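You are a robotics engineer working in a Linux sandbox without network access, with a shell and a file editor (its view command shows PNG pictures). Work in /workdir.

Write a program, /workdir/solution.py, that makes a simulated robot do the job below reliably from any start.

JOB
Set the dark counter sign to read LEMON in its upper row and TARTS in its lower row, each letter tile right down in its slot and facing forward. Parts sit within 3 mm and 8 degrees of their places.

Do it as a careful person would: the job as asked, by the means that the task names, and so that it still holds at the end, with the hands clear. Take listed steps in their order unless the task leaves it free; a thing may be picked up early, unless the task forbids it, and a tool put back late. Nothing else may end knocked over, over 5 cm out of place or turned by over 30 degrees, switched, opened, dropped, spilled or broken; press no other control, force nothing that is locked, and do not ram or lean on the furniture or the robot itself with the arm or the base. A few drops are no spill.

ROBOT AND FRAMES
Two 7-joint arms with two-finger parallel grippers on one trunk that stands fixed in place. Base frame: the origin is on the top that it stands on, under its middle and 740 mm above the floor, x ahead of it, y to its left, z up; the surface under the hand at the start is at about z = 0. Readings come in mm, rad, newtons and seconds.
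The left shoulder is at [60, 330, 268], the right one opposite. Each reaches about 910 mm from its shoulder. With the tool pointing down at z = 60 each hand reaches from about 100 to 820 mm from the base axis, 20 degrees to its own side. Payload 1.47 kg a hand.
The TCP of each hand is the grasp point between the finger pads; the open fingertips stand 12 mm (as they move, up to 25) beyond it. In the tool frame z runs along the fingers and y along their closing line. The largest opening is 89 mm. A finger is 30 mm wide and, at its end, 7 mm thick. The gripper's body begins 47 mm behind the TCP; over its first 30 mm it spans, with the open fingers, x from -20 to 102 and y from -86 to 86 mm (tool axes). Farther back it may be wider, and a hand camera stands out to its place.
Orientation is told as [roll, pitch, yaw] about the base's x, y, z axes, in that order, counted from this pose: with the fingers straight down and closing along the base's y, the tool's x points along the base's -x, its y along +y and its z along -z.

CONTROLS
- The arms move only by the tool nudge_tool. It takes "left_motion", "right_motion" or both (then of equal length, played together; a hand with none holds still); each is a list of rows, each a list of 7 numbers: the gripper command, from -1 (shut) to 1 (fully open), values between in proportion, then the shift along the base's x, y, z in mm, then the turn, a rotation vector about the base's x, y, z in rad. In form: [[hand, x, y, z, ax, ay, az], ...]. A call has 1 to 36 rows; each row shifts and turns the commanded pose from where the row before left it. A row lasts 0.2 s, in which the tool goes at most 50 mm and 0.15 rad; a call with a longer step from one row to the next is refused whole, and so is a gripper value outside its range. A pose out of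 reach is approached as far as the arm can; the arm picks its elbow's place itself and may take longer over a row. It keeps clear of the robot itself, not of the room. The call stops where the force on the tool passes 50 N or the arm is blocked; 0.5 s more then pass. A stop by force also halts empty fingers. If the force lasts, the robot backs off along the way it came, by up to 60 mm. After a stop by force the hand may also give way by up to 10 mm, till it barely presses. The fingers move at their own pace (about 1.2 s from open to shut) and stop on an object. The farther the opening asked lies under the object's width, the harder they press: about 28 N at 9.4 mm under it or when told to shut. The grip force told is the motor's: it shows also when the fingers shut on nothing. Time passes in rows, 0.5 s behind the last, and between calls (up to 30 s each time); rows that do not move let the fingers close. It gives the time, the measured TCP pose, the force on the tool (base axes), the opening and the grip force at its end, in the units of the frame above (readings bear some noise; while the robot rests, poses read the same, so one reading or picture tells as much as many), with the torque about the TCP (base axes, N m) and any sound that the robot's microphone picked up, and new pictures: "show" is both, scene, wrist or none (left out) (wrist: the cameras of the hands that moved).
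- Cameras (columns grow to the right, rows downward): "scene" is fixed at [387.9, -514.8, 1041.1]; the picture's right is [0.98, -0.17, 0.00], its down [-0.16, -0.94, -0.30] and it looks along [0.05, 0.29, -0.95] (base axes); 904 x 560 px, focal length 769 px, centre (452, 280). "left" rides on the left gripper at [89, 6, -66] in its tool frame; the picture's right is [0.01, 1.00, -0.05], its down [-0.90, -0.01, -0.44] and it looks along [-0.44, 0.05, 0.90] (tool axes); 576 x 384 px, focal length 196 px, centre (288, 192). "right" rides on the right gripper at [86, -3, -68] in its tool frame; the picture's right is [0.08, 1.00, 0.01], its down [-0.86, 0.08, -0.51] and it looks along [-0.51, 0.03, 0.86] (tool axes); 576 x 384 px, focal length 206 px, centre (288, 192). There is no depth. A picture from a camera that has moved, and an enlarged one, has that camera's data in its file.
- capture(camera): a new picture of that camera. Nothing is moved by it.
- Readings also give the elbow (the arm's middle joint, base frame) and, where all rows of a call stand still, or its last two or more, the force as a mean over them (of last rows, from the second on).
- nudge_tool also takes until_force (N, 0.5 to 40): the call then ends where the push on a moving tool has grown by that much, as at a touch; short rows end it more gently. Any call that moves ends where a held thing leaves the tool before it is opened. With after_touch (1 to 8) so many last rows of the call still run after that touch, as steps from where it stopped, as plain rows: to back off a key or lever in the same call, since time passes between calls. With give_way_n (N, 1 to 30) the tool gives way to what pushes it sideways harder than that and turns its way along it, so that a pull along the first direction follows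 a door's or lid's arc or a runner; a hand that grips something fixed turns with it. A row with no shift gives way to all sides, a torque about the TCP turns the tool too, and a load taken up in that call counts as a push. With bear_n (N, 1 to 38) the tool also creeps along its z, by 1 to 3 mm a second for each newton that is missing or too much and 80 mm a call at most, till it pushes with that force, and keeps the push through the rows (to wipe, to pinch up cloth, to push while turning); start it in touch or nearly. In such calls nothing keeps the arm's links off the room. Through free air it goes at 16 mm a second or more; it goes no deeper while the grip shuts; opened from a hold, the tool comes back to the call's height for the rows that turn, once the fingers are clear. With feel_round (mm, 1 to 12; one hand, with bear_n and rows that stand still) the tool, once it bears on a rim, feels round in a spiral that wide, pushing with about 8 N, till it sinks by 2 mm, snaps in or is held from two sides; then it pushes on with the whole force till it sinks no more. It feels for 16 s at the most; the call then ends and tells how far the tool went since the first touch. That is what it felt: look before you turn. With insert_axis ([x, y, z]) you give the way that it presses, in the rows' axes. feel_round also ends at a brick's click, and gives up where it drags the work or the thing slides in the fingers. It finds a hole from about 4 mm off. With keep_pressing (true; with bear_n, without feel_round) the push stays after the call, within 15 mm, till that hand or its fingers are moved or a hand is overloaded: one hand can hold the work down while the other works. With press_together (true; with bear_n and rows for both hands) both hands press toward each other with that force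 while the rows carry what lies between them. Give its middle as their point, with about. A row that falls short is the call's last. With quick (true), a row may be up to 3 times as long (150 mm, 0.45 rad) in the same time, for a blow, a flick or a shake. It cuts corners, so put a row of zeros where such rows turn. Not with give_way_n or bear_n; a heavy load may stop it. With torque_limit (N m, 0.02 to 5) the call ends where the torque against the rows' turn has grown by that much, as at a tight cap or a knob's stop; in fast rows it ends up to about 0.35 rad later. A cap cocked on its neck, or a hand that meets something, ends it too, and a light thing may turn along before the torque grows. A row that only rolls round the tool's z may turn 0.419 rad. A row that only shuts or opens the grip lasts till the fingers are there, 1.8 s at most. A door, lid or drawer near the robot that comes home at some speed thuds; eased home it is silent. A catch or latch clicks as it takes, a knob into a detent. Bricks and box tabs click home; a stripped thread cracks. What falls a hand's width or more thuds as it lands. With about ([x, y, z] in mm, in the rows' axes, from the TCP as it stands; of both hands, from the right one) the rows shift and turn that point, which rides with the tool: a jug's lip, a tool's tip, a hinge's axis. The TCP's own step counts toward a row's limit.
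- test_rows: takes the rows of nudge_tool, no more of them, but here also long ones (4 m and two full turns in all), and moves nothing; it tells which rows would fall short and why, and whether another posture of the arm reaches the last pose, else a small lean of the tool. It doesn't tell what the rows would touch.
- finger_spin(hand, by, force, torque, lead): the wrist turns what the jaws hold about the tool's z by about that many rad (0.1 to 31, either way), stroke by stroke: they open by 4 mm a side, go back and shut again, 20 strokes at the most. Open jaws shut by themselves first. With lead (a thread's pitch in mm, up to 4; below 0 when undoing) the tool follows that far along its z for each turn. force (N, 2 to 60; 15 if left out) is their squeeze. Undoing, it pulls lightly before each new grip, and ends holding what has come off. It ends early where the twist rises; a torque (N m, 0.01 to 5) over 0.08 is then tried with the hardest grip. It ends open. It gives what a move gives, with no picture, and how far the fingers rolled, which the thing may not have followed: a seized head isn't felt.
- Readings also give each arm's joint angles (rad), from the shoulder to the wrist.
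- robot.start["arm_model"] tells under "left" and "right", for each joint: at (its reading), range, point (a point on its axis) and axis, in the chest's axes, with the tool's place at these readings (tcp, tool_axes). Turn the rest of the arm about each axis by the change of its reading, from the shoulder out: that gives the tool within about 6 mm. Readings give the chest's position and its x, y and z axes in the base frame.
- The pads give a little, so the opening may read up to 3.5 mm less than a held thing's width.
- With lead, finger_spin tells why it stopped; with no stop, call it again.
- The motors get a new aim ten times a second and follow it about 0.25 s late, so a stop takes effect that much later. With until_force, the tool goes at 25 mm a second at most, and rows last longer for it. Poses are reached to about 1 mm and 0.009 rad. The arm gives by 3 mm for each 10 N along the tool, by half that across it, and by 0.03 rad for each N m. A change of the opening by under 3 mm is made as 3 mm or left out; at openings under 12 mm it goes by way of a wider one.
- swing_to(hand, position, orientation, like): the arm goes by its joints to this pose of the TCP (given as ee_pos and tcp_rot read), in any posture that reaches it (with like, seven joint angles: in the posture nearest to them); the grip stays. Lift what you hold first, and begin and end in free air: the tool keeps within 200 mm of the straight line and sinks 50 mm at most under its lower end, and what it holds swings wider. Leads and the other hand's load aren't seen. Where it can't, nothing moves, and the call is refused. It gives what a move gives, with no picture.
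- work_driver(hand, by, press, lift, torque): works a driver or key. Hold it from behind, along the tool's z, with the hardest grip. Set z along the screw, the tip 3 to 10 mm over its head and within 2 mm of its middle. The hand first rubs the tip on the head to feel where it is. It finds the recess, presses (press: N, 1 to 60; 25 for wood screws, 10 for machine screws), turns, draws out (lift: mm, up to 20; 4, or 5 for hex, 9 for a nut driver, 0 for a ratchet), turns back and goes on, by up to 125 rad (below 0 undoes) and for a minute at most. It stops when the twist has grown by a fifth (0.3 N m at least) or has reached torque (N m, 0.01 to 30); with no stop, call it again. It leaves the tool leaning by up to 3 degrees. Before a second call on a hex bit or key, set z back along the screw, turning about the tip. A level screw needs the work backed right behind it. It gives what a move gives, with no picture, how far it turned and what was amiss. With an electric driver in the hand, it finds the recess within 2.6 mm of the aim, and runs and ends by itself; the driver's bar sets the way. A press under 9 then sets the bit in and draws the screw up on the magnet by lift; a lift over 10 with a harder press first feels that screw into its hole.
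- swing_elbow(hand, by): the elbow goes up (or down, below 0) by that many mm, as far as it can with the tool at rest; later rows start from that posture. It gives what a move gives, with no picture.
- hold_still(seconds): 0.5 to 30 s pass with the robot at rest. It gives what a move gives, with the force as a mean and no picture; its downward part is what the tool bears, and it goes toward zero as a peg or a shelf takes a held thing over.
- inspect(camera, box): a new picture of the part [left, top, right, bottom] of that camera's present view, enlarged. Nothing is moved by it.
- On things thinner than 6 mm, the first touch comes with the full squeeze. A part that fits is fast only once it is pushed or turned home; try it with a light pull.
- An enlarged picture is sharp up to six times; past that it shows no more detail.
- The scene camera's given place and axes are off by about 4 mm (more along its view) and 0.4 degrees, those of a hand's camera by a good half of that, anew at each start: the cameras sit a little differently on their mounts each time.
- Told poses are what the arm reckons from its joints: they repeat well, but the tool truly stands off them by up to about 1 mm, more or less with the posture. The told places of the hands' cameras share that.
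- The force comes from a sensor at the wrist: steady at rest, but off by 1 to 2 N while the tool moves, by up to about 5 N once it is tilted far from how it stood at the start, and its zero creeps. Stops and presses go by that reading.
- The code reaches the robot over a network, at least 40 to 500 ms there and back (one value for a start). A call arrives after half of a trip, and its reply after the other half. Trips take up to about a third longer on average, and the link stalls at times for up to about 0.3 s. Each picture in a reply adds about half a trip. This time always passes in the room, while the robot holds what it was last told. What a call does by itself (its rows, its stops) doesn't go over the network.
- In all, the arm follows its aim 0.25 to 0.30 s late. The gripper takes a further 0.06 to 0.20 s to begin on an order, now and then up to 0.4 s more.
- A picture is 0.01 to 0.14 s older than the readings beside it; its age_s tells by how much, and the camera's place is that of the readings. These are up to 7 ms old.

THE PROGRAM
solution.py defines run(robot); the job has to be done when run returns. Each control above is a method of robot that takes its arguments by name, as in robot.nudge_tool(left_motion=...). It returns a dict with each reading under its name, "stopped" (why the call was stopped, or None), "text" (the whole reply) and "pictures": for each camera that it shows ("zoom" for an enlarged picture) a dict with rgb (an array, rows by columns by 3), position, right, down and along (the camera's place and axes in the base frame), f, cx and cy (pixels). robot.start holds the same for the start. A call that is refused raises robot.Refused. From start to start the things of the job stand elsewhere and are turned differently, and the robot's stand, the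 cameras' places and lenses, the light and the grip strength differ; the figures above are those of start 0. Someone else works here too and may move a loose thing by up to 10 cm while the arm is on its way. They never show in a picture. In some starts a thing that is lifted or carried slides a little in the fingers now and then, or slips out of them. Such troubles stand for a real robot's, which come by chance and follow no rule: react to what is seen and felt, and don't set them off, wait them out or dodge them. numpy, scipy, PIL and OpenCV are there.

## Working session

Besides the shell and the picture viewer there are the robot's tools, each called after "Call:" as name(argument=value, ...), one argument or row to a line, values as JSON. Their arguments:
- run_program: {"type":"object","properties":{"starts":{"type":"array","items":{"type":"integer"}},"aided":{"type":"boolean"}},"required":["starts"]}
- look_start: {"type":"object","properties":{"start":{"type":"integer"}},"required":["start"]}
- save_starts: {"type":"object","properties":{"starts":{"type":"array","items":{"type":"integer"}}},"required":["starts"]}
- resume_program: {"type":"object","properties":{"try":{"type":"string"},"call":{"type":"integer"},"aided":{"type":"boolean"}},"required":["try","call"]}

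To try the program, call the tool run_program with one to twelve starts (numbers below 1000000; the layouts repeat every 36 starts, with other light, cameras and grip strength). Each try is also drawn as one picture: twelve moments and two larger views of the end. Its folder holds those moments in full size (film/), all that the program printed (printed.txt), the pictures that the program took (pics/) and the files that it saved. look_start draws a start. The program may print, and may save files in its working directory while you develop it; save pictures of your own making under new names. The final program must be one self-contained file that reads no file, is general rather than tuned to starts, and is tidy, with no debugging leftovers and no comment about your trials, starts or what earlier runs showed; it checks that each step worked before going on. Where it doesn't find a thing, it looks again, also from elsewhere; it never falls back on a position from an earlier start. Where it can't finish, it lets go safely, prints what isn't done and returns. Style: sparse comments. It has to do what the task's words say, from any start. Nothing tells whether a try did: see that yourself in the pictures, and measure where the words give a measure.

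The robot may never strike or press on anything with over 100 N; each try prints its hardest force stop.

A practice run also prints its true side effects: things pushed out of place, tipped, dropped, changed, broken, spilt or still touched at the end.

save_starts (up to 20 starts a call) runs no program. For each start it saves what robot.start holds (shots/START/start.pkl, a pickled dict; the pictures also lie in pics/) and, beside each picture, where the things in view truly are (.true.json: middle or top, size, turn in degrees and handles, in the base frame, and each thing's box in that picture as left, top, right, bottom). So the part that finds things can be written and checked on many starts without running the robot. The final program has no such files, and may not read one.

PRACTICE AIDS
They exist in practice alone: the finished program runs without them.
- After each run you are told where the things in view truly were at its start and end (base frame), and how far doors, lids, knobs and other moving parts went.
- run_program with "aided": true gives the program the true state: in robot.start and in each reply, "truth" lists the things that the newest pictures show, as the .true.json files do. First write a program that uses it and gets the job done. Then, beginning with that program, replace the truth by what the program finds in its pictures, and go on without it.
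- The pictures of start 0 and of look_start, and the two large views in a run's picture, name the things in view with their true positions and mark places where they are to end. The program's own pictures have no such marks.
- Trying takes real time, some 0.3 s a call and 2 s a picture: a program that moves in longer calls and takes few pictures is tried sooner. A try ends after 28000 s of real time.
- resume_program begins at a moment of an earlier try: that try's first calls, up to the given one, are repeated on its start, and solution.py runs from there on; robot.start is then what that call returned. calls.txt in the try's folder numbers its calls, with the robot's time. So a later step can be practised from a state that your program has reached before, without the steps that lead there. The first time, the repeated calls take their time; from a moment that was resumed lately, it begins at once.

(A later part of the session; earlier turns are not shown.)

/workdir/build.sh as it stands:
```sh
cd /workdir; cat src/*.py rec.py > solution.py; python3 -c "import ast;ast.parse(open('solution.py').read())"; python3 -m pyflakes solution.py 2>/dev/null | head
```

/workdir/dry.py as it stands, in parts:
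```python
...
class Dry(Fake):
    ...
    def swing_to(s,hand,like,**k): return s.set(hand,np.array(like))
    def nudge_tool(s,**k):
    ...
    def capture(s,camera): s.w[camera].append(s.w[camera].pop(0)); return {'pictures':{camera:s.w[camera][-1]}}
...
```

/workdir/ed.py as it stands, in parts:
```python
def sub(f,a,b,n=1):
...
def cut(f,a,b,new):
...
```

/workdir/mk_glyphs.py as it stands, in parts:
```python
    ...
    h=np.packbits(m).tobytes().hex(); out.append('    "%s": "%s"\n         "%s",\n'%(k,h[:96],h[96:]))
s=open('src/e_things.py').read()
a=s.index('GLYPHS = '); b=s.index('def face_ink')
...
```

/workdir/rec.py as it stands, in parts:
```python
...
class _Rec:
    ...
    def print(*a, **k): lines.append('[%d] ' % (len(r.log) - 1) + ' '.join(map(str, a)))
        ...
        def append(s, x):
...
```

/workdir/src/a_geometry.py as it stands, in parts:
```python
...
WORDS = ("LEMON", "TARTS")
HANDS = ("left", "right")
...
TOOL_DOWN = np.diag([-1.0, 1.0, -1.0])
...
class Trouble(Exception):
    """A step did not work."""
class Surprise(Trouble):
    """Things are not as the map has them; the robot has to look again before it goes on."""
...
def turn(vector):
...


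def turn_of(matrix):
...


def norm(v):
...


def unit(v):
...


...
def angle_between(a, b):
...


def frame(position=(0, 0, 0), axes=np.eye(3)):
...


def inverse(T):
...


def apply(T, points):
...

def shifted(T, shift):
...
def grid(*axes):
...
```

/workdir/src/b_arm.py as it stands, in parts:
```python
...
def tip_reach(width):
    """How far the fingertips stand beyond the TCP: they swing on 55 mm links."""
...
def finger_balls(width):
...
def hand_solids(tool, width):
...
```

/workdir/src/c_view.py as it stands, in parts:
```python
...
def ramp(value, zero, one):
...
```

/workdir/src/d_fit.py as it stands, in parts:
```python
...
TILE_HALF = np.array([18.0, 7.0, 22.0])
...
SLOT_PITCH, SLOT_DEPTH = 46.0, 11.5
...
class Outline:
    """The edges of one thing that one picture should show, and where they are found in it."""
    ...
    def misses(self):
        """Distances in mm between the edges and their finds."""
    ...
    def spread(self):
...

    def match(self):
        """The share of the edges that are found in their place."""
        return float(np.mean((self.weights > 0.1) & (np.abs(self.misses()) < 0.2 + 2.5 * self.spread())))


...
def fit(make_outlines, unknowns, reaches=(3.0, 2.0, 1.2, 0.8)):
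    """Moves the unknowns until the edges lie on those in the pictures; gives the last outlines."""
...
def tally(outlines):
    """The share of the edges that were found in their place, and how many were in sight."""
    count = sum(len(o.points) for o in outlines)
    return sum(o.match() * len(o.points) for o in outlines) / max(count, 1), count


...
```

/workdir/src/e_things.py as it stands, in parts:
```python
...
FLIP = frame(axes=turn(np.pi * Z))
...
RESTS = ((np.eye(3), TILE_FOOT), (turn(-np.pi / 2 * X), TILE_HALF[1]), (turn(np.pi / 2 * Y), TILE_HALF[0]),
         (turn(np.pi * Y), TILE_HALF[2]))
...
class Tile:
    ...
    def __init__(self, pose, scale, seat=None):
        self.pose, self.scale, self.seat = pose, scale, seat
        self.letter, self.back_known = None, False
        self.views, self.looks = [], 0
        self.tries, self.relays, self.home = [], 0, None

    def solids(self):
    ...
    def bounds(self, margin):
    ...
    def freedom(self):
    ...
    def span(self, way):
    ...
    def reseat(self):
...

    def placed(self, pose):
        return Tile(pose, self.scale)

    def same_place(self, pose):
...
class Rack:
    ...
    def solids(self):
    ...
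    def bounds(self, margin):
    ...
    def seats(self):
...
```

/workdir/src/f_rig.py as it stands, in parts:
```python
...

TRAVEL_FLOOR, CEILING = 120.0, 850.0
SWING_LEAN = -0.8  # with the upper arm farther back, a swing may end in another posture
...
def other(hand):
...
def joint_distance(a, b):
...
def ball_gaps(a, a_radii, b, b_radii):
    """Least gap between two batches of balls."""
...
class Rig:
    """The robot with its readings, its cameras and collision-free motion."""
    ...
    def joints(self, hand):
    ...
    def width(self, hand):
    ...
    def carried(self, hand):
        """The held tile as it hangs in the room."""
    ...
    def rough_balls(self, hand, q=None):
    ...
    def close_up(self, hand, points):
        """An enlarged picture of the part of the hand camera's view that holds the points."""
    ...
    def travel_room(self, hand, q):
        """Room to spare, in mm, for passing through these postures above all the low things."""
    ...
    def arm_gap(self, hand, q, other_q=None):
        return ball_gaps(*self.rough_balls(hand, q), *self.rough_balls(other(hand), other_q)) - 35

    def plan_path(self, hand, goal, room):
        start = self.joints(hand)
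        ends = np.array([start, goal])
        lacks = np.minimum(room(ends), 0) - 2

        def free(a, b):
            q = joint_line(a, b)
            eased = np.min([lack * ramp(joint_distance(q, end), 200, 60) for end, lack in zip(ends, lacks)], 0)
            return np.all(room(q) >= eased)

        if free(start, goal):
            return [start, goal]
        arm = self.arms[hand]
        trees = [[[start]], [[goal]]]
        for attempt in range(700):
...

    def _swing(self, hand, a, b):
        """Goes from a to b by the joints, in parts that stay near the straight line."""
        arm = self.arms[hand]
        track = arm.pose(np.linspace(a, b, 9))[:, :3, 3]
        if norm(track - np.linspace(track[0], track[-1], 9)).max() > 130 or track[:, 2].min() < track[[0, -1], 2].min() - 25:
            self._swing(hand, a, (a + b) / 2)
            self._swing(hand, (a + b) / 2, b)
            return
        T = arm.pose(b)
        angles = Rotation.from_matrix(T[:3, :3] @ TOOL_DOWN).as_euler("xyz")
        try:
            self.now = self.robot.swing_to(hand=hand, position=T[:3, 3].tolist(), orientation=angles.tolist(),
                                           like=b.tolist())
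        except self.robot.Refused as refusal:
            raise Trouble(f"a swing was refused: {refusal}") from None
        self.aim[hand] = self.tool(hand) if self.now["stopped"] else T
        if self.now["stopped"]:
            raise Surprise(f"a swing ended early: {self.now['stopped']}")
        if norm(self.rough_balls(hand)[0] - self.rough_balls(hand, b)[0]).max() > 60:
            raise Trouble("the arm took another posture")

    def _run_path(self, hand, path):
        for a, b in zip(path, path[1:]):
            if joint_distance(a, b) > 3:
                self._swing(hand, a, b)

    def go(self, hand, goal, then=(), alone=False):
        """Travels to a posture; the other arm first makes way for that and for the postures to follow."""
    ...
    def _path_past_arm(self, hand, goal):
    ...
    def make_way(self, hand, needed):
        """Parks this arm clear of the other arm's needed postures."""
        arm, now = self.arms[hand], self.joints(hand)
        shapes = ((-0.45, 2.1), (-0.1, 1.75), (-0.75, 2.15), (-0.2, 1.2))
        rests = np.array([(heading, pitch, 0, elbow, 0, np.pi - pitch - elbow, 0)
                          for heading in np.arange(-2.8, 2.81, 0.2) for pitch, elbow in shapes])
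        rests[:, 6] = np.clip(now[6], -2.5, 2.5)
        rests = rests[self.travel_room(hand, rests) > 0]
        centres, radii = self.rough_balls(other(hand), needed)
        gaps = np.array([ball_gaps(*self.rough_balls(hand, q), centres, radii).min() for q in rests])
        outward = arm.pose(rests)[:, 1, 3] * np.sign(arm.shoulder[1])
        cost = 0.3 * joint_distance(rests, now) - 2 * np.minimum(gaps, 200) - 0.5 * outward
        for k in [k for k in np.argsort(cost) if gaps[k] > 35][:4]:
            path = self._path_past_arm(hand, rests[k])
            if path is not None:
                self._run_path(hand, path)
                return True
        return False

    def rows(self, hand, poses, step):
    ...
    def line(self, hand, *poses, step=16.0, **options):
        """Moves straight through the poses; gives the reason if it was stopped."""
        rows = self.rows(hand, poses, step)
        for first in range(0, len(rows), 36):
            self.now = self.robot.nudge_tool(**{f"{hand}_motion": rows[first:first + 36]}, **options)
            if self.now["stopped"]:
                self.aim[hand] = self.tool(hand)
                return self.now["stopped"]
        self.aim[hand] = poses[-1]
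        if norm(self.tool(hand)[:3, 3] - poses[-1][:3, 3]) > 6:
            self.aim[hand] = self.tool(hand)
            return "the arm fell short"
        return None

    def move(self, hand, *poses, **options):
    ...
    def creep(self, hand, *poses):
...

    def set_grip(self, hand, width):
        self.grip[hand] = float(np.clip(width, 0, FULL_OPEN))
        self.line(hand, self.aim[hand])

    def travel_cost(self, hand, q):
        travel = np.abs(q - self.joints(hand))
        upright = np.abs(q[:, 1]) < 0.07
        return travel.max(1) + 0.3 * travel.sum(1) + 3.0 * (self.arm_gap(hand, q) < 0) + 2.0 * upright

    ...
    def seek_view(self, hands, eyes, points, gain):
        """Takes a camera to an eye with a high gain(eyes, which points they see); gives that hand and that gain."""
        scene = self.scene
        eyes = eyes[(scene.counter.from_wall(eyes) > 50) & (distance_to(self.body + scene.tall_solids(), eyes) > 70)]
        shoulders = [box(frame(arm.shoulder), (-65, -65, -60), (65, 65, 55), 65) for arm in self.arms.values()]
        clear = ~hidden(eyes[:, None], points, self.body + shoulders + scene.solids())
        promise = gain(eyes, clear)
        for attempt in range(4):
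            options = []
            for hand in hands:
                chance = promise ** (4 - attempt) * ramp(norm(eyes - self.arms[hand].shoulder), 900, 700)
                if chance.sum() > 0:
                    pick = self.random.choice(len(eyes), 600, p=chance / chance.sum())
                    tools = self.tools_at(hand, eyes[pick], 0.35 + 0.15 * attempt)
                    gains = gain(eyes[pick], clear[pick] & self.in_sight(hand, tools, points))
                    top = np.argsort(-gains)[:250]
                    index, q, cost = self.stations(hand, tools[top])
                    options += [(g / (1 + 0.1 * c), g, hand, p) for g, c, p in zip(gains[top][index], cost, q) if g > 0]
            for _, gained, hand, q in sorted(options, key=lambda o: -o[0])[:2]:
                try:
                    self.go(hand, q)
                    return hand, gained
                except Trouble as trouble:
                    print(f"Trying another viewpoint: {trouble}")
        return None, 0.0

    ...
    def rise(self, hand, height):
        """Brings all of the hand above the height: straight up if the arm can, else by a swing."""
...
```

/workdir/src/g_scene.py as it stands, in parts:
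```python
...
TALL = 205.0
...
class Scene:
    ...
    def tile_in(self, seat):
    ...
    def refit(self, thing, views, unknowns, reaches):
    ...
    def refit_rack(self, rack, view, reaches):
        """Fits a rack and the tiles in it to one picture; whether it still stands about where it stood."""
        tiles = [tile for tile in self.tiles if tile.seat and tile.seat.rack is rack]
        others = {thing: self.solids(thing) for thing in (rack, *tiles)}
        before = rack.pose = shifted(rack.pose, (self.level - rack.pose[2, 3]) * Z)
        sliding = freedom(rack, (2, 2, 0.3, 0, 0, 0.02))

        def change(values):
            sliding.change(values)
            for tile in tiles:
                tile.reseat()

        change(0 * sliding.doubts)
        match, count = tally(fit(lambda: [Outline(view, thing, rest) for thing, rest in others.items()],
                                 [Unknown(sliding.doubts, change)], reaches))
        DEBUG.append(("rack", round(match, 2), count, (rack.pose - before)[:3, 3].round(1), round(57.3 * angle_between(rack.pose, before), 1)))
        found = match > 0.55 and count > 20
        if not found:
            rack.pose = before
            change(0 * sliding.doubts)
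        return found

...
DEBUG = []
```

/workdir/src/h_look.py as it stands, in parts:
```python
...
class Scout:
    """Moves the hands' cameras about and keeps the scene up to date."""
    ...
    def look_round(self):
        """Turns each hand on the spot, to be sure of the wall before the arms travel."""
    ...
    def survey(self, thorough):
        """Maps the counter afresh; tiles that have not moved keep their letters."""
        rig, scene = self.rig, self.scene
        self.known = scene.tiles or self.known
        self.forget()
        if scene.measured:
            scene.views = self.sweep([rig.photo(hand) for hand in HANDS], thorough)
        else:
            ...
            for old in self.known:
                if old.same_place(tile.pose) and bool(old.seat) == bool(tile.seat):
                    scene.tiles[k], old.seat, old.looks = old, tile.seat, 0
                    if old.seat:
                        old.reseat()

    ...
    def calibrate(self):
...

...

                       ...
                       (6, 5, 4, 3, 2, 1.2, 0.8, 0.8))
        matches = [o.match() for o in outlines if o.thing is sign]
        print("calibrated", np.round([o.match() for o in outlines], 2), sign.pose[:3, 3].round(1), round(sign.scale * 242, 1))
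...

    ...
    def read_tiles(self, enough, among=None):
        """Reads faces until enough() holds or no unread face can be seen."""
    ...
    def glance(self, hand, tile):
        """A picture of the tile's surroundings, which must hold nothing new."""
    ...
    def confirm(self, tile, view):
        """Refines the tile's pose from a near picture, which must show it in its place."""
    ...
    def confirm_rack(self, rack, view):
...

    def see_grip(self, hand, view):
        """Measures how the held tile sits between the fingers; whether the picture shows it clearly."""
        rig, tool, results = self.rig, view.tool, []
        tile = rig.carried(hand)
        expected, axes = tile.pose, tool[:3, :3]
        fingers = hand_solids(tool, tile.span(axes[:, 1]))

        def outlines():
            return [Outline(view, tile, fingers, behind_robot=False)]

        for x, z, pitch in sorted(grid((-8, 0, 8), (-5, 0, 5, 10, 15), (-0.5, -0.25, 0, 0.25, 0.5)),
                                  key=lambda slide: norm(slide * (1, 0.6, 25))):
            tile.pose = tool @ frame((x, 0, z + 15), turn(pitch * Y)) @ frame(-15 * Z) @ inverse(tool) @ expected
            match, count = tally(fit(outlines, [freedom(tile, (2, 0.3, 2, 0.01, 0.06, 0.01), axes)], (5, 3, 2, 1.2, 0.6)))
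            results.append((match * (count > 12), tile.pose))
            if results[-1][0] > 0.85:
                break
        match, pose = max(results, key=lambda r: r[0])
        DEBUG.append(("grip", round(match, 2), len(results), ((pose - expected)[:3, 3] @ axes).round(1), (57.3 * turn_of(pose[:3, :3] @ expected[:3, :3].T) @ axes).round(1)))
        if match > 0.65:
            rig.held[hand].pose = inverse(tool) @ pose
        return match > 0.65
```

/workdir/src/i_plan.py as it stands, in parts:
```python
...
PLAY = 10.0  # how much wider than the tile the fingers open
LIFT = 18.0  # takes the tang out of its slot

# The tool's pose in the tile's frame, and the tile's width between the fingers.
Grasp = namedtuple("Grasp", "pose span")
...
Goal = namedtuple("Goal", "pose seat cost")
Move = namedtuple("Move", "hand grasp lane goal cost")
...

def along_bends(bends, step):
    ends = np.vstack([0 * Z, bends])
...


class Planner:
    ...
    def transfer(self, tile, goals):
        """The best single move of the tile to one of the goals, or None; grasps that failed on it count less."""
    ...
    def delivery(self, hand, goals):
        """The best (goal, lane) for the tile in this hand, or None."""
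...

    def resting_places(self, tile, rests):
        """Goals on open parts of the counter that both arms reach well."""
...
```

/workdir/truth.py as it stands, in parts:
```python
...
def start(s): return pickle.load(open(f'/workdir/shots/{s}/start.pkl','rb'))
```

Call:
resume_program(
  try="009_start29",
  call=130,
  aided=true,
)

```text
start 29: the program ran to its end; ended at 236 s after 9 calls; force stops 0; side effects: sg t1 is still touched; picture: runs/017_start29/film.png
truly, at the start (base frame, mm): counter sign middle [423.0, 110.0, 18.0], turned -31.0 degrees; letter t tile middle [53.0, 74.0, 19.0], turned -47.0 degrees; letter a tile middle [785.0, 180.0, 59.0], turned -15.0 degrees; letter r tile middle [268.0, -74.0, 59.0], turned 3.0 degrees; letter t tile middle [195.0, 135.0, 19.0], turned -131.0 degrees; letter s tile middle [279.0, 164.0, 19.0], turned -36.0 degrees; letter l tile middle [757.0, 240.0, 30.0], turned -15.0 degrees; letter e tile middle [798.0, 229.0, 30.0], turned 165.0 degrees; letter m tile middle [702.0, 202.0, 59.0], turned 165.0 degrees; letter o tile middle [181.0, -78.0, 59.0], turned 3.0 degrees; letter n tile middle [591.0, 166.0, 19.0], turned 161.0 degrees; letter h tile middle [660.0, 213.0, 59.0], turned 165.0 degrees; sign card middle [413.0, -246.0, 81.0], turned -161.0 degrees; letter p tile middle [225.0, -76.0, 59.0], turned -177.0 degrees; letter c tile middle [743.0, 191.0, 59.0], turned 165.0 degrees; letter block middle [730.0, 223.0, 18.0], turned 165.0 degrees
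truly, at the end (base frame, mm): counter sign middle [423.0, 111.0, 22.0], turned -32.0 degrees; letter t tile middle [447.0, 68.0, 39.0], turned -32.0 degrees; letter a tile middle [785.0, 180.0, 59.0], turned -15.0 degrees; letter r tile middle [268.0, -74.0, 59.0], turned 3.0 degrees; letter t tile middle [195.0, 135.0, 19.0], turned -131.0 degrees; letter s tile middle [279.0, 164.0, 19.0], turned -36.0 degrees; letter l tile middle [757.0, 240.0, 30.0], turned -15.0 degrees; letter e tile middle [798.0, 229.0, 30.0], turned 165.0 degrees; letter m tile middle [702.0, 202.0, 59.0], turned 165.0 degrees; letter o tile middle [181.0, -78.0, 59.0], turned 3.0 degrees; letter n tile middle [591.0, 166.0, 19.0], turned 161.0 degrees; letter h tile middle [660.0, 213.0, 59.0], turned 165.0 degrees; letter p tile middle [225.0, -76.0, 59.0], turned -177.0 degrees; letter block middle [202.0, -50.0, 18.0], turned -177.0 degrees; sign card middle [413.0, -246.0, 81.0], turned -161.0 degrees; letter block middle [730.0, 223.0, 18.0], turned 165.0 degrees
[438.5  73.8  78.3]
[('counter ', [423.0, 110.0, 18.0], -31.0, 0), ('letter t', [446.0, 69.0, 44.0], -32.0, 1)]
touch [ 0.2 -0.1 -5. ] [-1.0, 0.0, 0.4] 225.0 stopped in row 8 (right hand): the force on the tool changed by as much as was asked; the commanded pose now lies on the row's line, as far along as the tool got
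feel [  0.1  -0.2 -12.3] [-0.5, 0.7, -1.7] 229.6 stopped in row 3 (right hand): it sank and bears again, or is held from two sides; the commanded pose is now the measured one
time_s: 229.6
left_ee_pos: [-164.7, 249.4, 405.8]
left_tcp_rot: [-0.002, 0.0, 0.442]
left_contact_force: [-0.2, 0.2, -0.1]
left_mean force: [-0.17, 0.07, -0.04]
left_torque: [-0.03, -0.03, 0.0]
left_width: 23.6
left_grasp_force: 0.0
left_joint angles: [2.702, -0.754, 0.052, 2.15, 0.035, 1.742, 0.044
[('counter ', [423.0, 110.0, 18.0], -31.0, 0), ('letter t', [447.0, 68.0, 32.0], -32.0, 3)]
up [  0.2  -0.6 -11.1] [-2.0, 0.2, -5.2] 231.2 
up [ 0.6 -0.2 -8.9] [-1.4, 1.1, -5.6] 232.6 
up [ 0.4 -0.1 -7.1] [-1.4, 1.6, -5.5] 234.0 
up [ 0.3  0.  -5. ] [-1.8, 1.5, -5.8] 235.4 
[('counter ', [423.0, 111.0, 22.0], -32.0, 6), ('letter t', [447.0, 68.0, 39.0], -32.0, 2)]
```

```bash
cd /workdir && cat > exp/feel.py <<'E'

def run(robot):
    p0=np.array(robot.start['right_ee_pos']); print(p0)
    def show(tag,o):
        print(tag,(np.array(o['right_ee_pos'])-p0).round(1),o['right_contact_force'],o['right_torque'],o['time_s'],(o['stopped'] or '')[30:70])
    def tr():
        o=robot.capture(camera='right'); print([(t['name'][:8],t['centre'],t['yaw'],t.get('tilt')) for t in o['truth'] if 'centre' in t and np.linalg.norm(np.array(t['centre'])[:2]-p0[:2])<60])
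    o=robot.nudge_tool(right_motion=[[-1,0,0,-1,0,0,0]]*12,until_force=3); show('touch',o)
    o=robot.nudge_tool(right_motion=[[-1,0,0,0,0,0,0]]*3,bear_n=10,feel_round=3,insert_axis=[0,0,-1]); show('feel',o); print(o['text'][-300:])
    tr()
    o=robot.nudge_tool(right_motion=[[-0.5,0,0,0,0,0,0]]); show('open',o); tr()
    o=robot.nudge_tool(right_motion=[[-1,0,0,0,0,0,0]]); show('shut',o); tr()
    for k in range(5):
        o=robot.nudge_tool(right_motion=[[-1,0,0,-1.2,0,0,0]]+[[-1,0,0,0,0,0,0]]*2); show('down',o)
    tr()
    for k in range(7):
        o=robot.nudge_tool(right_motion=[[-1,0,0,1,0,0,0]]*2+[[-1,0,0,0,0,0,0]]*2); show('up',o)
    tr()
E
cat src/a_geometry.py exp/feel.py > solution.py
```

```text
(no output)
```

Call:
resume_program(
  try="009_start29",
  call=130,
  aided=true,
)

```text
start 29: the program ran to its end; ended at 251 s after 21 calls; force stops 0; side effects: sg t1 is still touched; picture: runs/018_start29/film.png
truly, at the start (base frame, mm): counter sign middle [423.0, 110.0, 18.0], turned -31.0 degrees; letter t tile middle [53.0, 74.0, 19.0], turned -47.0 degrees; letter a tile middle [785.0, 180.0, 59.0], turned -15.0 degrees; letter r tile middle [268.0, -74.0, 59.0], turned 3.0 degrees; letter t tile middle [195.0, 135.0, 19.0], turned -131.0 degrees; letter s tile middle [279.0, 164.0, 19.0], turned -36.0 degrees; letter l tile middle [757.0, 240.0, 30.0], turned -15.0 degrees; letter e tile middle [798.0, 229.0, 30.0], turned 165.0 degrees; letter m tile middle [702.0, 202.0, 59.0], turned 165.0 degrees; letter o tile middle [181.0, -78.0, 59.0], turned 3.0 degrees; letter n tile middle [591.0, 166.0, 19.0], turned 161.0 degrees; letter h tile middle [660.0, 213.0, 59.0], turned 165.0 degrees; sign card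 middle [413.0, -246.0, 81.0], turned -161.0 degrees; letter p tile middle [225.0, -76.0, 59.0], turned -177.0 degrees; letter c tile middle [743.0, 191.0, 59.0], turned 165.0 degrees; letter block middle [730.0, 223.0, 18.0], turned 165.0 degrees
truly, at the end (base frame, mm): counter sign middle [424.0, 112.0, 23.0], turned -32.0 degrees; letter t tile middle [447.0, 69.0, 40.0], turned -32.0 degrees; letter a tile middle [785.0, 180.0, 59.0], turned -15.0 degrees; letter r tile middle [268.0, -74.0, 59.0], turned 3.0 degrees; letter t tile middle [195.0, 135.0, 19.0], turned -131.0 degrees; letter s tile middle [279.0, 164.0, 19.0], turned -36.0 degrees; letter l tile middle [757.0, 240.0, 30.0], turned -15.0 degrees; letter e tile middle [798.0, 229.0, 30.0], turned 165.0 degrees; letter m tile middle [702.0, 202.0, 59.0], turned 165.0 degrees; letter o tile middle [181.0, -78.0, 59.0], turned 3.0 degrees; letter n tile middle [591.0, 166.0, 19.0], turned 161.0 degrees; letter h tile middle [660.0, 213.0, 59.0], turned 165.0 degrees; letter p tile middle [225.0, -76.0, 59.0], turned -177.0 degrees; letter block middle [202.0, -50.0, 18.0], turned -177.0 degrees; sign card middle [413.0, -246.0, 81.0], turned -161.0 degrees; letter c tile middle [743.0, 191.0, 59.0], turned 165.0 degrees
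[438.5  73.8  78.3]
touch [ 0.3 -0.1 -4.9] [-1.0, 0.1, 0.2] [-0.02, -0.22, 0.03] 224.9  the force on the tool changed by as muc
feel [  1.2   0.  -12.2] [-1.0, 0.3, -0.6] [0.01, -0.23, 0.03] 230.9  it sank and bears again, or is held fro
[2.094, -5.236]
the right tool went since the first touch: [0.7, 0.1, -7.4]
chest position: [0.0, -0.2, 268.0]
chest axes: [[1.0, 0.0, 0.0], [0.0, 1.0, 0.0], [0.0, 0.0, 1.0]]
stopped in row 3 (right hand): it sank and bears again, or is held from two sides; the commanded pose is now the measured one
[('counter ', [423.0, 111.0, 18.0], -31.0, 0), ('letter t', [448.0, 69.0, 32.0], -32.0, 2)]
open [  1.2   0.2 -11.4] [-1.5, 0.1, -0.3] [-0.02, -0.23, 0.04] 232.3 
[('counter ', [423.0, 111.0, 18.0], -31.0, 0), ('letter t', [448.0, 69.0, 32.0], -32.0, 2)]
shut [  1.2   0.2 -11.4] [-1.3, 0.2, -0.3] [-0.02, -0.21, 0.06] 233.6 
[('counter ', [423.0, 111.0, 18.0], -31.0, 0), ('letter t', [448.0, 69.0, 32.0], -32.0, 2)]
down [  1.2   0.3 -11.4] [-1.9, -0.7, 2.2] [-0.04, -0.19, 0.06] 235.0 
down [  1.2   0.5 -11.5] [-3.3, -1.9, 5.8] [-0.17, -0.18, 0.01] 236.2 
down [  1.3   0.6 -11.7] [-3.7, -2.4, 7.3] [-0.17, -0.16, 0.01] 237.4 
down [  1.4   0.7 -12.1] [-4.2, -3.2, 8.9] [-0.24, -0.13, 0.02] 238.6 
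down [  1.4   0.8 -12.4] [-4.4, -3.5, 9.2] [-0.24, -0.11, 0.02] 239.8 
[('counter ', [423.0, 111.0, 18.0], -31.0, 0), ('letter t', [448.0, 69.0, 31.0], -32.0, 2)]
up [  1.4   0.7 -12.4] [-3.3, -2.3, 6.0] [-0.18, -0.14, 0.0] 241.4 
up [  1.4   0.6 -12.4] [-2.0, -0.7, 2.3] [-0.1, -0.21, 0.01] 242.8 
up [  1.2   0.2 -12.4] [-1.0, 0.7, -0.3] [0.04, -0.2, 0.04] 245.0 
up [  0.9   0.2 -10.6] [-1.6, 0.9, -0.8] [0.01, -0.14, 0.03] 246.4 
up [ 1.2  0.4 -8.8] [-1.7, 1.2, -5.6] [0.01, -0.14, 0.0] 247.9 
up [ 1.3  0.3 -6.6] [-1.5, 1.5, -5.8] [0.03, -0.13, 0.01] 249.3 
up [ 1.2  0.8 -4.1] [-1.7, 1.7, -5.6] [0.05, -0.14, 0.01] 250.7 
[('counter ', [424.0, 112.0, 23.0], -32.0, 7), ('letter t', [447.0, 69.0, 40.0], -32.0, 2)]
```

```bash
cd /workdir && cat > exp/feel.py <<'E'

def run(robot):
    p0=np.array(robot.start['right_ee_pos']); print(p0)
    def show(tag,o):
        print(tag,(np.array(o['right_ee_pos'])-p0).round(1),o['right_contact_force'],o['right_torque'],o['time_s'],(o['stopped'] or '')[30:110])
    def tr():
        o=robot.capture(camera='right'); print([(t['name'][:8],t['centre'],t['yaw'],t.get('tilt')) for t in o['truth'] if 'centre' in t and np.linalg.norm(np.array(t['centre'])[:2]-p0[:2])<60])
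    d=turn(np.radians(-31)*Z)@[-1.5,1.2,0]
    o=robot.nudge_tool(right_motion=[[-1,d[0],d[1],0,0,0,0]]+[[-1,0,0,-1,0,0,0]]*12,until_force=3); show('touch',o)
    o=robot.nudge_tool(right_motion=[[-1,0,0,0,0,0,0]]*3,bear_n=28,feel_round=3.5,insert_axis=[0,0,-1]); show('feel',o)
    tr()
    o=robot.nudge_tool(right_motion=[[-1,0,0,-2,0,0,0]]*10,until_force=25); show('push',o); tr()
    o=robot.nudge_tool(right_motion=[[-0.5,0,0,0,0,0,0]]); show('open',o); tr()
E
cat src/a_geometry.py exp/feel.py > solution.py
```

```text
(no output)
```

Call:
resume_program(
  try="009_start29",
  call=130,
  aided=true,
)

```text
start 29: the program ran to its end; ended at 237 s after 7 calls; force stops 0; side effects: sg sign is still touched; picture: runs/019_start29/film.png
truly, at the start (base frame, mm): counter sign middle [423.0, 110.0, 18.0], turned -31.0 degrees; letter t tile middle [53.0, 74.0, 19.0], turned -47.0 degrees; letter a tile middle [785.0, 180.0, 59.0], turned -15.0 degrees; letter r tile middle [268.0, -74.0, 59.0], turned 3.0 degrees; letter t tile middle [195.0, 135.0, 19.0], turned -131.0 degrees; letter s tile middle [279.0, 164.0, 19.0], turned -36.0 degrees; letter l tile middle [757.0, 240.0, 30.0], turned -15.0 degrees; letter e tile middle [798.0, 229.0, 30.0], turned 165.0 degrees; letter m tile middle [702.0, 202.0, 59.0], turned 165.0 degrees; letter o tile middle [181.0, -78.0, 59.0], turned 3.0 degrees; letter n tile middle [591.0, 166.0, 19.0], turned 161.0 degrees; letter h tile middle [660.0, 213.0, 59.0], turned 165.0 degrees; sign card middle [413.0, -246.0, 81.0], turned -161.0 degrees; letter p tile middle [225.0, -76.0, 59.0], turned -177.0 degrees; letter c tile middle [743.0, 191.0, 59.0], turned 165.0 degrees; letter block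 middle [730.0, 223.0, 18.0], turned 165.0 degrees
truly, at the end (base frame, mm): counter sign middle [424.0, 111.0, 17.0], turned -31.0 degrees; letter t tile middle [449.0, 69.0, 30.0], turned -32.0 degrees; letter a tile middle [785.0, 180.0, 59.0], turned -15.0 degrees; letter r tile middle [268.0, -74.0, 59.0], turned 3.0 degrees; letter t tile middle [195.0, 135.0, 19.0], turned -131.0 degrees; letter s tile middle [279.0, 164.0, 19.0], turned -36.0 degrees; letter l tile middle [757.0, 240.0, 30.0], turned -15.0 degrees; letter e tile middle [798.0, 229.0, 30.0], turned 165.0 degrees; letter m tile middle [702.0, 202.0, 59.0], turned 165.0 degrees; letter o tile middle [181.0, -78.0, 59.0], turned 3.0 degrees; letter n tile middle [591.0, 166.0, 19.0], turned 161.0 degrees; letter p tile middle [225.0, -76.0, 59.0], turned -177.0 degrees; letter h tile middle [660.0, 213.0, 59.0], turned 165.0 degrees; letter block middle [202.0, -50.0, 18.0], turned -177.0 degrees; sign card middle [413.0, -246.0, 81.0], turned -161.0 degrees; letter block middle [730.0, 223.0, 18.0], turned 165.0 degrees
[438.5  73.8  78.3]
touch [-1.   1.9 -3. ] [-1.4, 0.1, 0.2] [-0.03, -0.21, 0.02] 224.8  the force on the tool changed by as much as was asked; the commanded pose now l
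feel [  0.5  -1.7 -34.8] [-2.2, -0.6, 1.6] [0.04, -0.15, -0.01] 233.6  it sank and bears again, or is held from two sides; the commanded pose is now t
[('counter ', [422.0, 109.0, 17.0], -31.0, 0), ('letter t', [447.0, 67.0, 30.0], -32.0, 0)]
push [  2.1   0.1 -34.9] [-0.4, 1.4, -0.1] [0.03, -0.17, 0.02] 236.0  the force on the tool changed by as much as was asked; the commanded pose now l
[('counter ', [424.0, 111.0, 17.0], -31.0, 0), ('letter t', [449.0, 69.0, 30.0], -32.0, 0)]
open [  0.7  -1.6 -34.6] [-1.4, -0.6, 0.7] [-0.01, -0.21, 0.03] 237.1 
[('counter ', [424.0, 111.0, 17.0], -31.0, 0), ('letter t', [449.0, 69.0, 30.0], -32.0, 0)]
```

```bash
cd /workdir && cp -r src src_bak1 && python3 - <<'E'
from ed import *
# ---- rig
sub('f_rig.py','*self.rough_balls(other(hand), other_q)) - 35','*self.rough_balls(other(hand), other_q)) - ARM_GAP')
sub('f_rig.py','TRAVEL_FLOOR, CEILING = 120.0, 850.0','TRAVEL_FLOOR, CEILING, ARM_GAP = 120.0, 850.0, 45.0')
sub('f_rig.py','''        lacks = np.minimum(room(ends), 0) - 2
''','''        lacks = np.minimum(room(ends), 0) - 2
        if lacks[1] < -20:
            return None
''')
cut('f_rig.py','    def _swing(self','    def _run_path','''    def _swing(self, hand, a, b):
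        """Goes from a to b by the joints, in parts that stay near the straight line and that the arm accepts."""
        track = self.arms[hand].pose(np.linspace(a, b, 9))
        places = track[:, :3, 3]
        direct = (norm(places - np.linspace(places[0], places[-1], 9)).max() < 130
                  and places[:, 2].min() > places[[0, -1], 2].min() - 25)
        if direct:
            angles = Rotation.from_matrix(track[-1, :3, :3] @ TOOL_DOWN).as_euler("xyz")
            try:
                self.now = self.robot.swing_to(hand=hand, position=places[-1].tolist(), orientation=angles.tolist(),
                                               like=b.tolist())
            except self.robot.Refused as refusal:
                if joint_distance(a, b) < 60:
                    raise Trouble(f"a swing was refused: {refusal}") from None
                direct = False
        if not direct:
            self._run_path(hand, [a, (a + b) / 2, b])
            return
        self.aim[hand] = self.tool(hand) if self.now["stopped"] else track[-1]
        if self.now["stopped"]:
            raise Surprise(f"a swing ended early: {self.now['stopped']}")
        if norm(self.rough_balls(hand)[0] - self.rough_balls(hand, b)[0]).max() > 60:
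            raise Trouble("the arm took another posture")

''')
cut('f_rig.py','        shapes = ((-0.45, 2.1)','            path = self._path_past_arm(hand, rests[k])','''        shapes = ((-0.45, 2.1), (-0.1, 1.75), (-0.75, 2.15), (-0.2, 1.2), (-0.75, 1.85), (-0.5, 1.55))
        rests = np.array([(heading, pitch, 0, elbow, 0, np.pi - pitch - elbow, 0)
                          for heading in np.arange(-2.8, 2.81, 0.2) for pitch, elbow in shapes])
        rests[:, 6] = np.clip(now[6], -2.5, 2.5)
        rests = rests[np.minimum(self.travel_room(hand, rests), self.arm_gap(hand, rests)) > 0]
        centres, radii = self.rough_balls(other(hand), needed)
        gaps = np.array([ball_gaps(*self.rough_balls(hand, q), centres, radii).min() for q in rests])
        inward = -rests[:, 0] * np.sign(arm.shoulder[1])
        cost = 0.3 * joint_distance(rests, now) - 2 * np.minimum(gaps, 180) + 600 * ramp(inward, -1.0, 2.0)
        for k in [k for k in np.argsort(cost) if gaps[k] > ARM_GAP][:4]:
''')
sub('f_rig.py','''        if norm(self.tool(hand)[:3, 3] - poses[-1][:3, 3]) > 6:
            self.aim[hand] = self.tool(hand)
            return "the arm fell short"
        return None
''','''        return "the arm fell short" if norm(self.tool(hand)[:3, 3] - poses[-1][:3, 3]) > 6 else None
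''')
sub('f_rig.py','''    def set_grip(self''','''    def push(self, hand, pose, force):
        """Moves toward the pose until something resists with that force, then eases off."""
        self.line(hand, pose, step=1.5, until_force=force)
        if norm((self.aim[hand] - self.tool(hand))[:3, 3]) > 1.5:
            self.line(hand, shifted(self.aim[hand], (self.tool(hand) - self.aim[hand])[2, 3] * Z))

    def feel_down(self, hand, force):
        """Feels round for the hole under the held thing; whether it was found."""
        self.now = self.robot.nudge_tool(**{f"{hand}_motion": self.rows(hand, [self.aim[hand]] * 3, 1)},
                                         bear_n=force, feel_round=3.5, insert_axis=[0, 0, -1])
        self.aim[hand] = self.tool(hand)
        return "sank" in (self.now["stopped"] or "")

    def set_grip(self''')
sub('f_rig.py','''                except Trouble as trouble:
                    print(f"Trying another viewpoint: {trouble}")''','''                except Surprise:
                    raise
                except Trouble as trouble:
                    DEBUG.append(("viewpoint", trouble))''')
sub('f_rig.py','''        upright = np.abs(q[:, 1]) < 0.07
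        return travel.max(1) + 0.3 * travel.sum(1) + 3.0 * (self.arm_gap(hand, q) < 0) + 2.0 * upright''','''        upright, flipped = np.abs(q[:, 1]) < 0.07, ramp(q[:, 5], 0.4, 0) + ramp(np.abs(q[:, 4]), 1.3, 2.3)
        return travel.max(1) + 0.3 * travel.sum(1) + 3.0 * (self.arm_gap(hand, q) < 0) + 2.0 * upright + 8.0 * flipped''')
# ---- fit
sub('d_fit.py','''    def match(self):
        """The share of the edges that are found in their place."""
        return float(np.mean((self.weights > 0.1) & (np.abs(self.misses()) < 0.2 + 2.5 * self.spread())))''','''    def hits(self):
        """Which edges are found in their place."""
        return (self.weights > 0.1) & (np.abs(self.misses()) < 0.2 + 2.5 * self.spread())''')
sub('d_fit.py','sum(o.match() * len(o.points) for o in outlines)','sum(o.hits().sum() for o in outlines)')
sub('h_look.py','o.match()','o.hits().mean()',0)
sub('e_things.py','self.tries, self.relays, self.home = [], 0, None','self.tries, self.relays, self.proud = [], 0, False')
cut('h_look.py','    def see_grip(self',None,'''    def see_grip(self, hand, view):
        """Measures how the held tile sits between the fingers; whether the picture shows it clearly."""
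        rig, tool, results = self.rig, self.rig.tool(hand), []
        held, tile, axes = rig.held[hand], rig.carried(hand), tool[:3, :3]
        fingers = hand_solids(view.tool, held.span(Y) - 3)

        def rate(slide, doubts, reaches):
            tile.pose = tool @ slide @ held.pose
            for outline in fit(lambda: [Outline(view, tile, fingers, behind_robot=False)],
                               [freedom(tile, doubts, axes)], reaches):
                across, hits = np.abs(unit(outline.extents) @ held.pose[1, :3]) > 0.9, outline.hits()
                return (hits[across].mean() + hits.mean()) / 2 if across.sum() > 5 else 0.0
            return 0.0

        if (m := rate(frame(), (0.05, 0.3, 0.05, 0.005, 0.001, 0.005), (1.5, 1.0, 0.6))) > 0.85:
            DEBUG.append(("grip same", round(m, 2), ((inverse(tool) @ tile.pose - held.pose)[:3, 3]).round(1)))
            return True
        for x, z, pitch in sorted(grid((-8, -4, 0, 4, 8), np.arange(-16, 25, 4), np.linspace(-0.6, 0.6, 7)),
                                  key=lambda slide: norm(slide * (1, 0.5, 25))):
            match = rate(frame((x, 0, z + 15), turn(pitch * Y)) @ frame(-15 * Z), (2, 0.3, 2, 0.005, 0.05, 0.005),
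                         (4, 2.5, 1.5, 0.8))
            results.append((match, inverse(tool) @ tile.pose))
            if match > 0.92:
                break
        match, pose = max(results, key=lambda r: r[0])
        shift, spin = (pose - held.pose)[:3, 3], turn_of(pose[:3, :3] @ held.pose[:3, :3].T)
        DEBUG.append(("grip", round(match, 2), len(results), shift.round(1), (57.3 * spin).round(1)))
        if match > 0.7:
            held.pose = frame(held.pose[:3, 3] + shift * (X + Z), turn(spin * Y) @ held.pose[:3, :3])
        return match > 0.7

    def sits_down(self, tile, view):
        """Whether the picture shows the tile right down in its slot."""
        sinking = freedom(tile, (0.03, 0.3, 2, 0.005, 0.002, 0.02), tile.pose[:3, :3])
        match, count = self.scene.refit(tile, [view], [sinking], (3, 2, 1.2, 0.8))
        height = (tile.pose - tile.seat.pose)[2, 3]
        tile.reseat()
        DEBUG.append(("sits", round(match, 2), count, round(height, 1)))
        return match > 0.7 and count > 10 and abs(height) < 1.3
''')
sub('h_look.py','''                if old.same_place(tile.pose) and bool(old.seat) == bool(tile.seat):
                    scene.tiles[k], old.seat, old.looks = old, tile.seat, 0
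                    if old.seat:
                        old.reseat()''','''                if old.in_sign() and tile.in_sign() and old.seat[1:] == tile.seat[1:]:
                    old.pose, old.views = tile.pose @ inverse(old.seat.pose) @ old.pose, []
                if old.same_place(tile.pose) and bool(old.seat) == bool(tile.seat):
                    scene.tiles[k], old.seat, old.looks = old, tile.seat, 0
                    if old.seat:
                        old.reseat()''')
sub('e_things.py','''    def placed(self''','''    def in_sign(self):
        return bool(self.seat) and self.seat.rack.columns == len(WORDS[0])

    def placed(self''')
# ---- plan
sub('i_plan.py','''def along_bends''','''def pressing_poses(scale):
    """Poses of the shut hand with its lowest edge just over the middle of a tile's top, the upright ones first."""
    for tilt, axis, sign in itertools.product(np.radians((0, -20, 20, -40, 40, -60, 60)), (Y, X), (1, -1)):
        along = turn(tilt * axis) @ -Z
        axes = np.c_[np.cross(sign * axis, along), sign * axis, along]
        lowest = (np.clip(-100 * axes[2, 0], -15, 15), 0, tip_reach(0))
        yield frame((TILE_HALF[2] * scale + STANDOFF) * Z - axes @ lowest, axes)


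def along_bends''')
sub('i_plan.py','''LIFT = 18.0  # takes the tang out of its slot
''','''LIFT = 18.0  # takes the tang out of its slot
STANDOFF = 3.0
''')
sub('i_plan.py','''    def resting_places(self''','''    def pressing(self, tile):
        """A move that brings shut fingers over the tile, or None."""
        for pose, hand in itertools.product(pressing_poses(tile.scale), HANDS):
            grasp = Grasp(pose, 0.0)
            failed = any(by == hand and np.allclose(tried.pose, pose) for by, tried in tile.tries)
            if not failed and (lane := self.lane(hand, tile, tile.pose, grasp)):
                return Move(hand, grasp, lane, None, lane.cost)
        return None

    def resting_places(self''')
E
cat > src/j_job.py <<'E'


# ---------------------------------------------------------------- the job

UPRIGHT = RESTS[:1]
LYING = RESTS[1:3] + tuple((axes @ FLIP[:3, :3], height) for axes, height in RESTS[1:3])
PATIENCE = 10  # setbacks in a row after which the robot gives up


def lane_part(work, lane, start, end):
    """Tool poses along the lane from one height above the grasp to another."""
    ends = np.vstack([0 * Z, lane.bends])
    between = sorted((z for z in ends[:, 2] if min(start, end) < z < max(start, end)), reverse=bool(start > end))
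    return [shifted(work, [np.interp(z, ends[:, 2], column) for column in ends.T]) for z in (*between, end)]


def letter_for(seat):
    return WORDS[seat.row][seat.column]


def is_set(tile):
    return bool(tile and tile.in_sign() and not tile.proud and tile.letter == letter_for(tile.seat)
                and angle_between(tile.pose, tile.seat.pose) < 0.1)


class Setter:
    def __init__(self, robot):
        self.scene = Scene()
        self.rig = Rig(robot, self.scene)
        self.scout, self.planner = Scout(self.rig, self.scene), Planner(self.rig, self.scene)
        self.mapped, self.thorough, self.urgencies, self.finished = False, False, {}, set()

    def empty_seats(self):
        return [seat for seat in self.scene.sign.seats() if not self.scene.tile_in(seat)]

    def pairs(self):
        """The empty seats, each with a tile for it or None."""
        free, pairs = [tile for tile in self.scene.tiles if not tile.in_sign()], []
        for seat in self.empty_seats():
            tile = min((t for t in free if t.letter == letter_for(seat)), key=lambda t: bool(t.seat), default=None)
            free = [t for t in free if t is not tile]
            pairs.append((seat, tile))
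        return pairs

    def holds(self, hand, span):
        return span - 4.5 < self.rig.width(hand) < span + 2

    def check_hold(self, hand):
        if not self.holds(hand, self.rig.held[hand].span(Y)):
            self.rig.held[hand] = None
            raise Surprise("the tile has left the fingers")

    def leave(self, hand, work, lane):
        rig = self.rig
        height, top = (rig.aim[hand] - work)[2, 3], lane.bends[-1, 2]
        if rig.line(hand, *lane_part(work, lane, height, top)):
            rig.move(hand, *lane_part(work, lane, (rig.aim[hand] - work)[2, 3], top))
            raise Surprise("the way up was interrupted")

    def pick(self, tile, move):
        rig, scout, (hand, grasp, lane, *_) = self.rig, self.scout, move
        tile.tries.append((hand, grasp))
        rig.go(hand, lane.joints[-1], [lane.joints])
        scout.confirm(tile, scout.glance(hand, tile))
        work = tile.pose @ grasp.pose
        hover = tile.bounds(0)[:, 2].max() + 8 - apply(work, finger_balls(grasp.span)[:, :3])[:, 2].min()
        try:
            rig.grip[hand] = grasp.span + PLAY
            rig.creep(hand, *lane_part(work, lane, np.inf, hover))
            scout.confirm(tile, rig.close_up(hand, tile.bounds(25)))
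            work = tile.pose @ grasp.pose
            rig.creep(hand, *lane_part(work, lane, hover, hover - 3), *lane_part(work, lane, hover - 3, 0))
            missed = (inverse(rig.tool(hand)) @ work)[:3, 3] * (X + Z)
            rig.set_grip(hand, 0)
            DEBUG.append(("width", round(rig.width(hand) - grasp.span, 1), rig.now[f"{hand}_contact_force"], rig.now[f"{hand}_grasp_force"]))
            if not self.holds(hand, grasp.span):
                rig.set_grip(hand, grasp.span + PLAY)
                raise Surprise("the fingers did not close squarely on the tile")
            self.scene.tiles.remove(tile)
            rig.held[hand], tile.pose, tile.seat, tile.views = tile, shifted(inverse(grasp.pose), missed), None, []
        finally:
            self.leave(hand, work, lane)

    def bring(self, hand, goals):
        """Carries the held tile over a goal, or else over a free place; gives that goal and the lane down to it."""
        rig, planner, tile = self.rig, self.planner, self.rig.held[hand]
        for _ in range(5):
            found = (planner.delivery(hand, goals) or planner.delivery(hand, planner.resting_places(tile, UPRIGHT))
                     or planner.delivery(hand, planner.resting_places(tile, LYING)))
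            if not found:
                raise Surprise("there is no place to put the tile down")
            (goal, lane), planned = found, tile.placed(tile.pose)
            rig.go(hand, lane.joints[-1], [lane.joints])
            self.check_hold(hand)
            seen = self.scout.see_grip(hand, rig.close_up(hand, rig.carried(hand).bounds(18)))
            if goal.seat and not seen:
                goals = []
            elif norm(tile.bounds(0) - planned.bounds(0)).max() < 2.5:
                break
        return goal, lane

    def put(self, hand, goals):
        rig, scout, tile = self.rig, self.scout, self.rig.held[hand]
        goal, lane = self.bring(hand, goals)
        view = scout.glance(hand, tile.placed(goal.pose))
        if goal.seat:
            scout.confirm_rack(goal.seat.rack, view)
        place, planned = goal.seat or goal, tile.bounds(0)
        work = place.pose @ inverse(tile.pose)
        try:
            rig.creep(hand, *lane_part(work, lane, np.inf, LIFT + 6))
            view = rig.close_up(hand, np.vstack([tile.placed(place.pose).bounds(25), rig.carried(hand).bounds(12)]))
            if not scout.see_grip(hand, view) and goal.seat or norm(tile.bounds(0) - planned).max() > 4:
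                raise Trouble("the tile has slid in the fingers")
            if goal.seat:
                scout.confirm_rack(goal.seat.rack, view)
            work = place.pose @ inverse(tile.pose)
            rig.creep(hand, *lane_part(work, lane, LIFT + 6, LIFT - 2))
            rig.push(hand, shifted(work, -2 * Z), 4.0)
            if goal.seat:
                self.insert(hand, work)
            self.check_hold(hand)
            rig.set_grip(hand, tile.span(Y) + PLAY)
            rig.held[hand], tile.pose, tile.seat = None, place.pose, goal.seat
            tile.tries, tile.looks, tile.proud = [], 0, bool(goal.seat)
            self.scene.tiles.append(tile)
            if goal.seat:
                view = rig.close_up(hand, tile.bounds(35))
                scout.confirm_rack(goal.seat.rack, view)
                tile.proud = not scout.sits_down(tile, view)
        finally:
            self.leave(hand, work, lane)
        if not tile.proud:
            scout.confirm(tile, rig.close_up(hand, tile.bounds(40)))

    def insert(self, hand, work):
        """Pushes the held tile, which touches the mouth of its tight slot, home."""
        rig = self.rig
        DEBUG.append(("touch", (rig.tool(hand) - work)[:3, 3].round(1), rig.now[f"{hand}_contact_force"], rig.now["time_s"]))
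        found = rig.feel_down(hand, 11.0)
        DEBUG.append(("feel", (rig.tool(hand) - work)[:3, 3].round(1), rig.now["time_s"], (rig.now["stopped"] or "")[30:90]))
        self.check_hold(hand)
        if not found and (rig.tool(hand) - work)[2, 3] > SLOT_DEPTH - 5:
            raise Trouble("the tile does not find its slot")
        rig.push(hand, shifted(rig.aim[hand], ((work - rig.aim[hand])[2, 3] - 9) * Z), 20.0)
        DEBUG.append(("push", (rig.tool(hand) - work)[:3, 3].round(1), rig.now[f"{hand}_contact_force"], (rig.now["stopped"] or "")[30:60]))

    def press(self, tile):
        """Presses a tile home with the fingertips, which also measures its height."""
        rig, scout = self.rig, self.scout
        move = self.planner.pressing(tile)
        if not move:
            raise Surprise("a tile cannot be reached to press it down")
        hand, grasp, lane, *_ = move
        tile.tries.append((hand, grasp))
        rig.set_grip(hand, 0)
        rig.go(hand, lane.joints[-1], [lane.joints])
        scout.confirm_rack(tile.seat.rack, scout.glance(hand, tile))
        work = tile.pose @ grasp.pose
        try:
            rig.creep(hand, *lane_part(work, lane, np.inf, LIFT - 4))
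            rig.push(hand, shifted(work, -(STANDOFF + 14) * Z), 34.0)
            height = (rig.tool(hand) - work)[2, 3] + STANDOFF
            DEBUG.append(("press", round(height, 1)))
        finally:
            self.leave(hand, work, lane)
        if abs(height) > 2.5:
            raise Surprise("a tile does not stand at its height in the sign")
        tile.proud = False

    def carry(self, tile, goals):
        """Moves the tile to one of the goals, if one grasp can do that."""
        move = self.planner.transfer(tile, goals)
        if move:
            print("carry", tile.letter, tile.pose[:3, 3].round(), move.hand, round(move.cost, 1), move.grasp.pose[:3, 2].round(1), move.goal.pose[:3, 3].round(), self.rig.now["time_s"])
            self.pick(tile, move)
            self.put(move.hand, [move.goal])
        return bool(move)

    def set_aside(self, tile):
        """Stands the tile, or else lays it, where it can be read and grasped afresh."""
        tile.relays += 1
        return tile.relays <= 6 and any(self.carry(tile, self.planner.resting_places(tile, rests)) for rests in (UPRIGHT, LYING))

    def goals_for(self, tile):
        return [Goal(seat.pose, seat, 0) for seat in self.empty_seats() if letter_for(seat) == tile.letter]

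    def urgency(self, seat, tile):
        """Awkward moves come first, while the slots beside them are empty; then the lower row."""
        if seat not in self.urgencies:
            move = self.planner.transfer(tile, [Goal(seat.pose, seat, 0)])
            self.urgencies[seat] = (move.cost if move else 9) + 0.5 * seat.row
        return self.urgencies[seat]

    def advance(self):
        """Makes one move toward the finished sign."""
        self.scout.read_tiles(lambda: all(tile for _, tile in self.pairs()))
        pairs = self.pairs()
        missing = "".join(letter_for(seat) for seat, tile in pairs if not tile)
        unread = [tile for tile in self.scene.tiles if missing and not tile.letter and not tile.seat]
        if not pairs or any(self.set_aside(tile) for tile in unread):
            return
        for seat, tile in sorted((pair for pair in pairs if pair[1]), key=lambda pair: -self.urgency(*pair)):
            if self.carry(tile, [Goal(seat.pose, seat, 0)]) or self.set_aside(tile):
                return
        self.thorough = True
        raise Surprise(f"no tile is found for {missing}" if missing else "no grasp is found for the remaining tiles")

    def proofread(self):
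        """Reads the sign afresh; a face that cannot be seen keeps the letter read before."""
        tiles = {tile: tile.letter for tile in self.scene.tiles if tile.in_sign()}
        for tile in tiles:
            tile.letter, tile.looks, tile.views = None, 3, []
        try:
            self.scout.read_tiles(lambda: False, tiles)
        finally:
            DEBUG.append(("proofread", "".join(tile.letter or "?" for tile in tiles)))
            for tile, letter in tiles.items():
                tile.letter = tile.letter or letter

    def step(self):
        """Does the next thing; whether all is done."""
        rig, scene = self.rig, self.scene
        loaded = [hand for hand in HANDS if rig.held[hand]]
        for hand in loaded:
            self.check_hold(hand)
        if not self.mapped:
            self.scout.survey(self.thorough)
            self.mapped, self.urgencies = True, {}
            print("surveyed", len(self.scene.tiles), self.rig.now["time_s"])
        elif loaded:
            self.put(loaded[0], self.goals_for(rig.held[loaded[0]]))
        elif proud := [tile for tile in scene.tiles if tile.proud]:
            self.press(proud[0])
        elif self.empty_seats():
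            self.advance()
        else:
            self.proofread()
            return not self.empty_seats()
        return False

    def work(self):
        self.scout.look_round()
        setbacks, record, done = 0, 0, False
        while not done and setbacks < PATIENCE:
            try:
                done = self.step()
                self.finished = {tile.seat[1:] for tile in self.scene.tiles if is_set(tile)}
                if len(self.finished) > record:
                    setbacks, record = 0, len(self.finished)
            except Trouble as trouble:
                print(f"Trying again: {trouble}")
                setbacks += 1
                if isinstance(trouble, Surprise) or setbacks % 3 == 0:
                    self.mapped = False

    def withdraw(self):
        """Puts down what is still held, and lifts both hands clear."""
        for hand in HANDS:
            try:
                if self.rig.held[hand]:
                    self.put(hand, [])
                self.rig.rise(hand, TALL)
            except Trouble as trouble:
                print(f"The {hand} hand could not withdraw: {trouble}")


def run(robot):
    setter = Setter(robot)
    setter.work()
    setter.withdraw()
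    left = [f"{letter} (letter {column + 1} of {word})" for row, word in enumerate(WORDS)
            for column, letter in enumerate(word) if (row, column) not in setter.finished]
    print(f"Not set: {', '.join(left)}." if left else f"The sign reads {' '.join(WORDS)}.")
E
python3 - <<'E'
from ed import *
sub('g_scene.py','''        others = {thing: self.solids(thing) for thing in (rack, *tiles)}''','''        others = {thing: self.solids(thing) for thing in (rack, *(tile for tile in tiles if not tile.proud))}''')
E
sh build.sh
```

```text
(no output)
```

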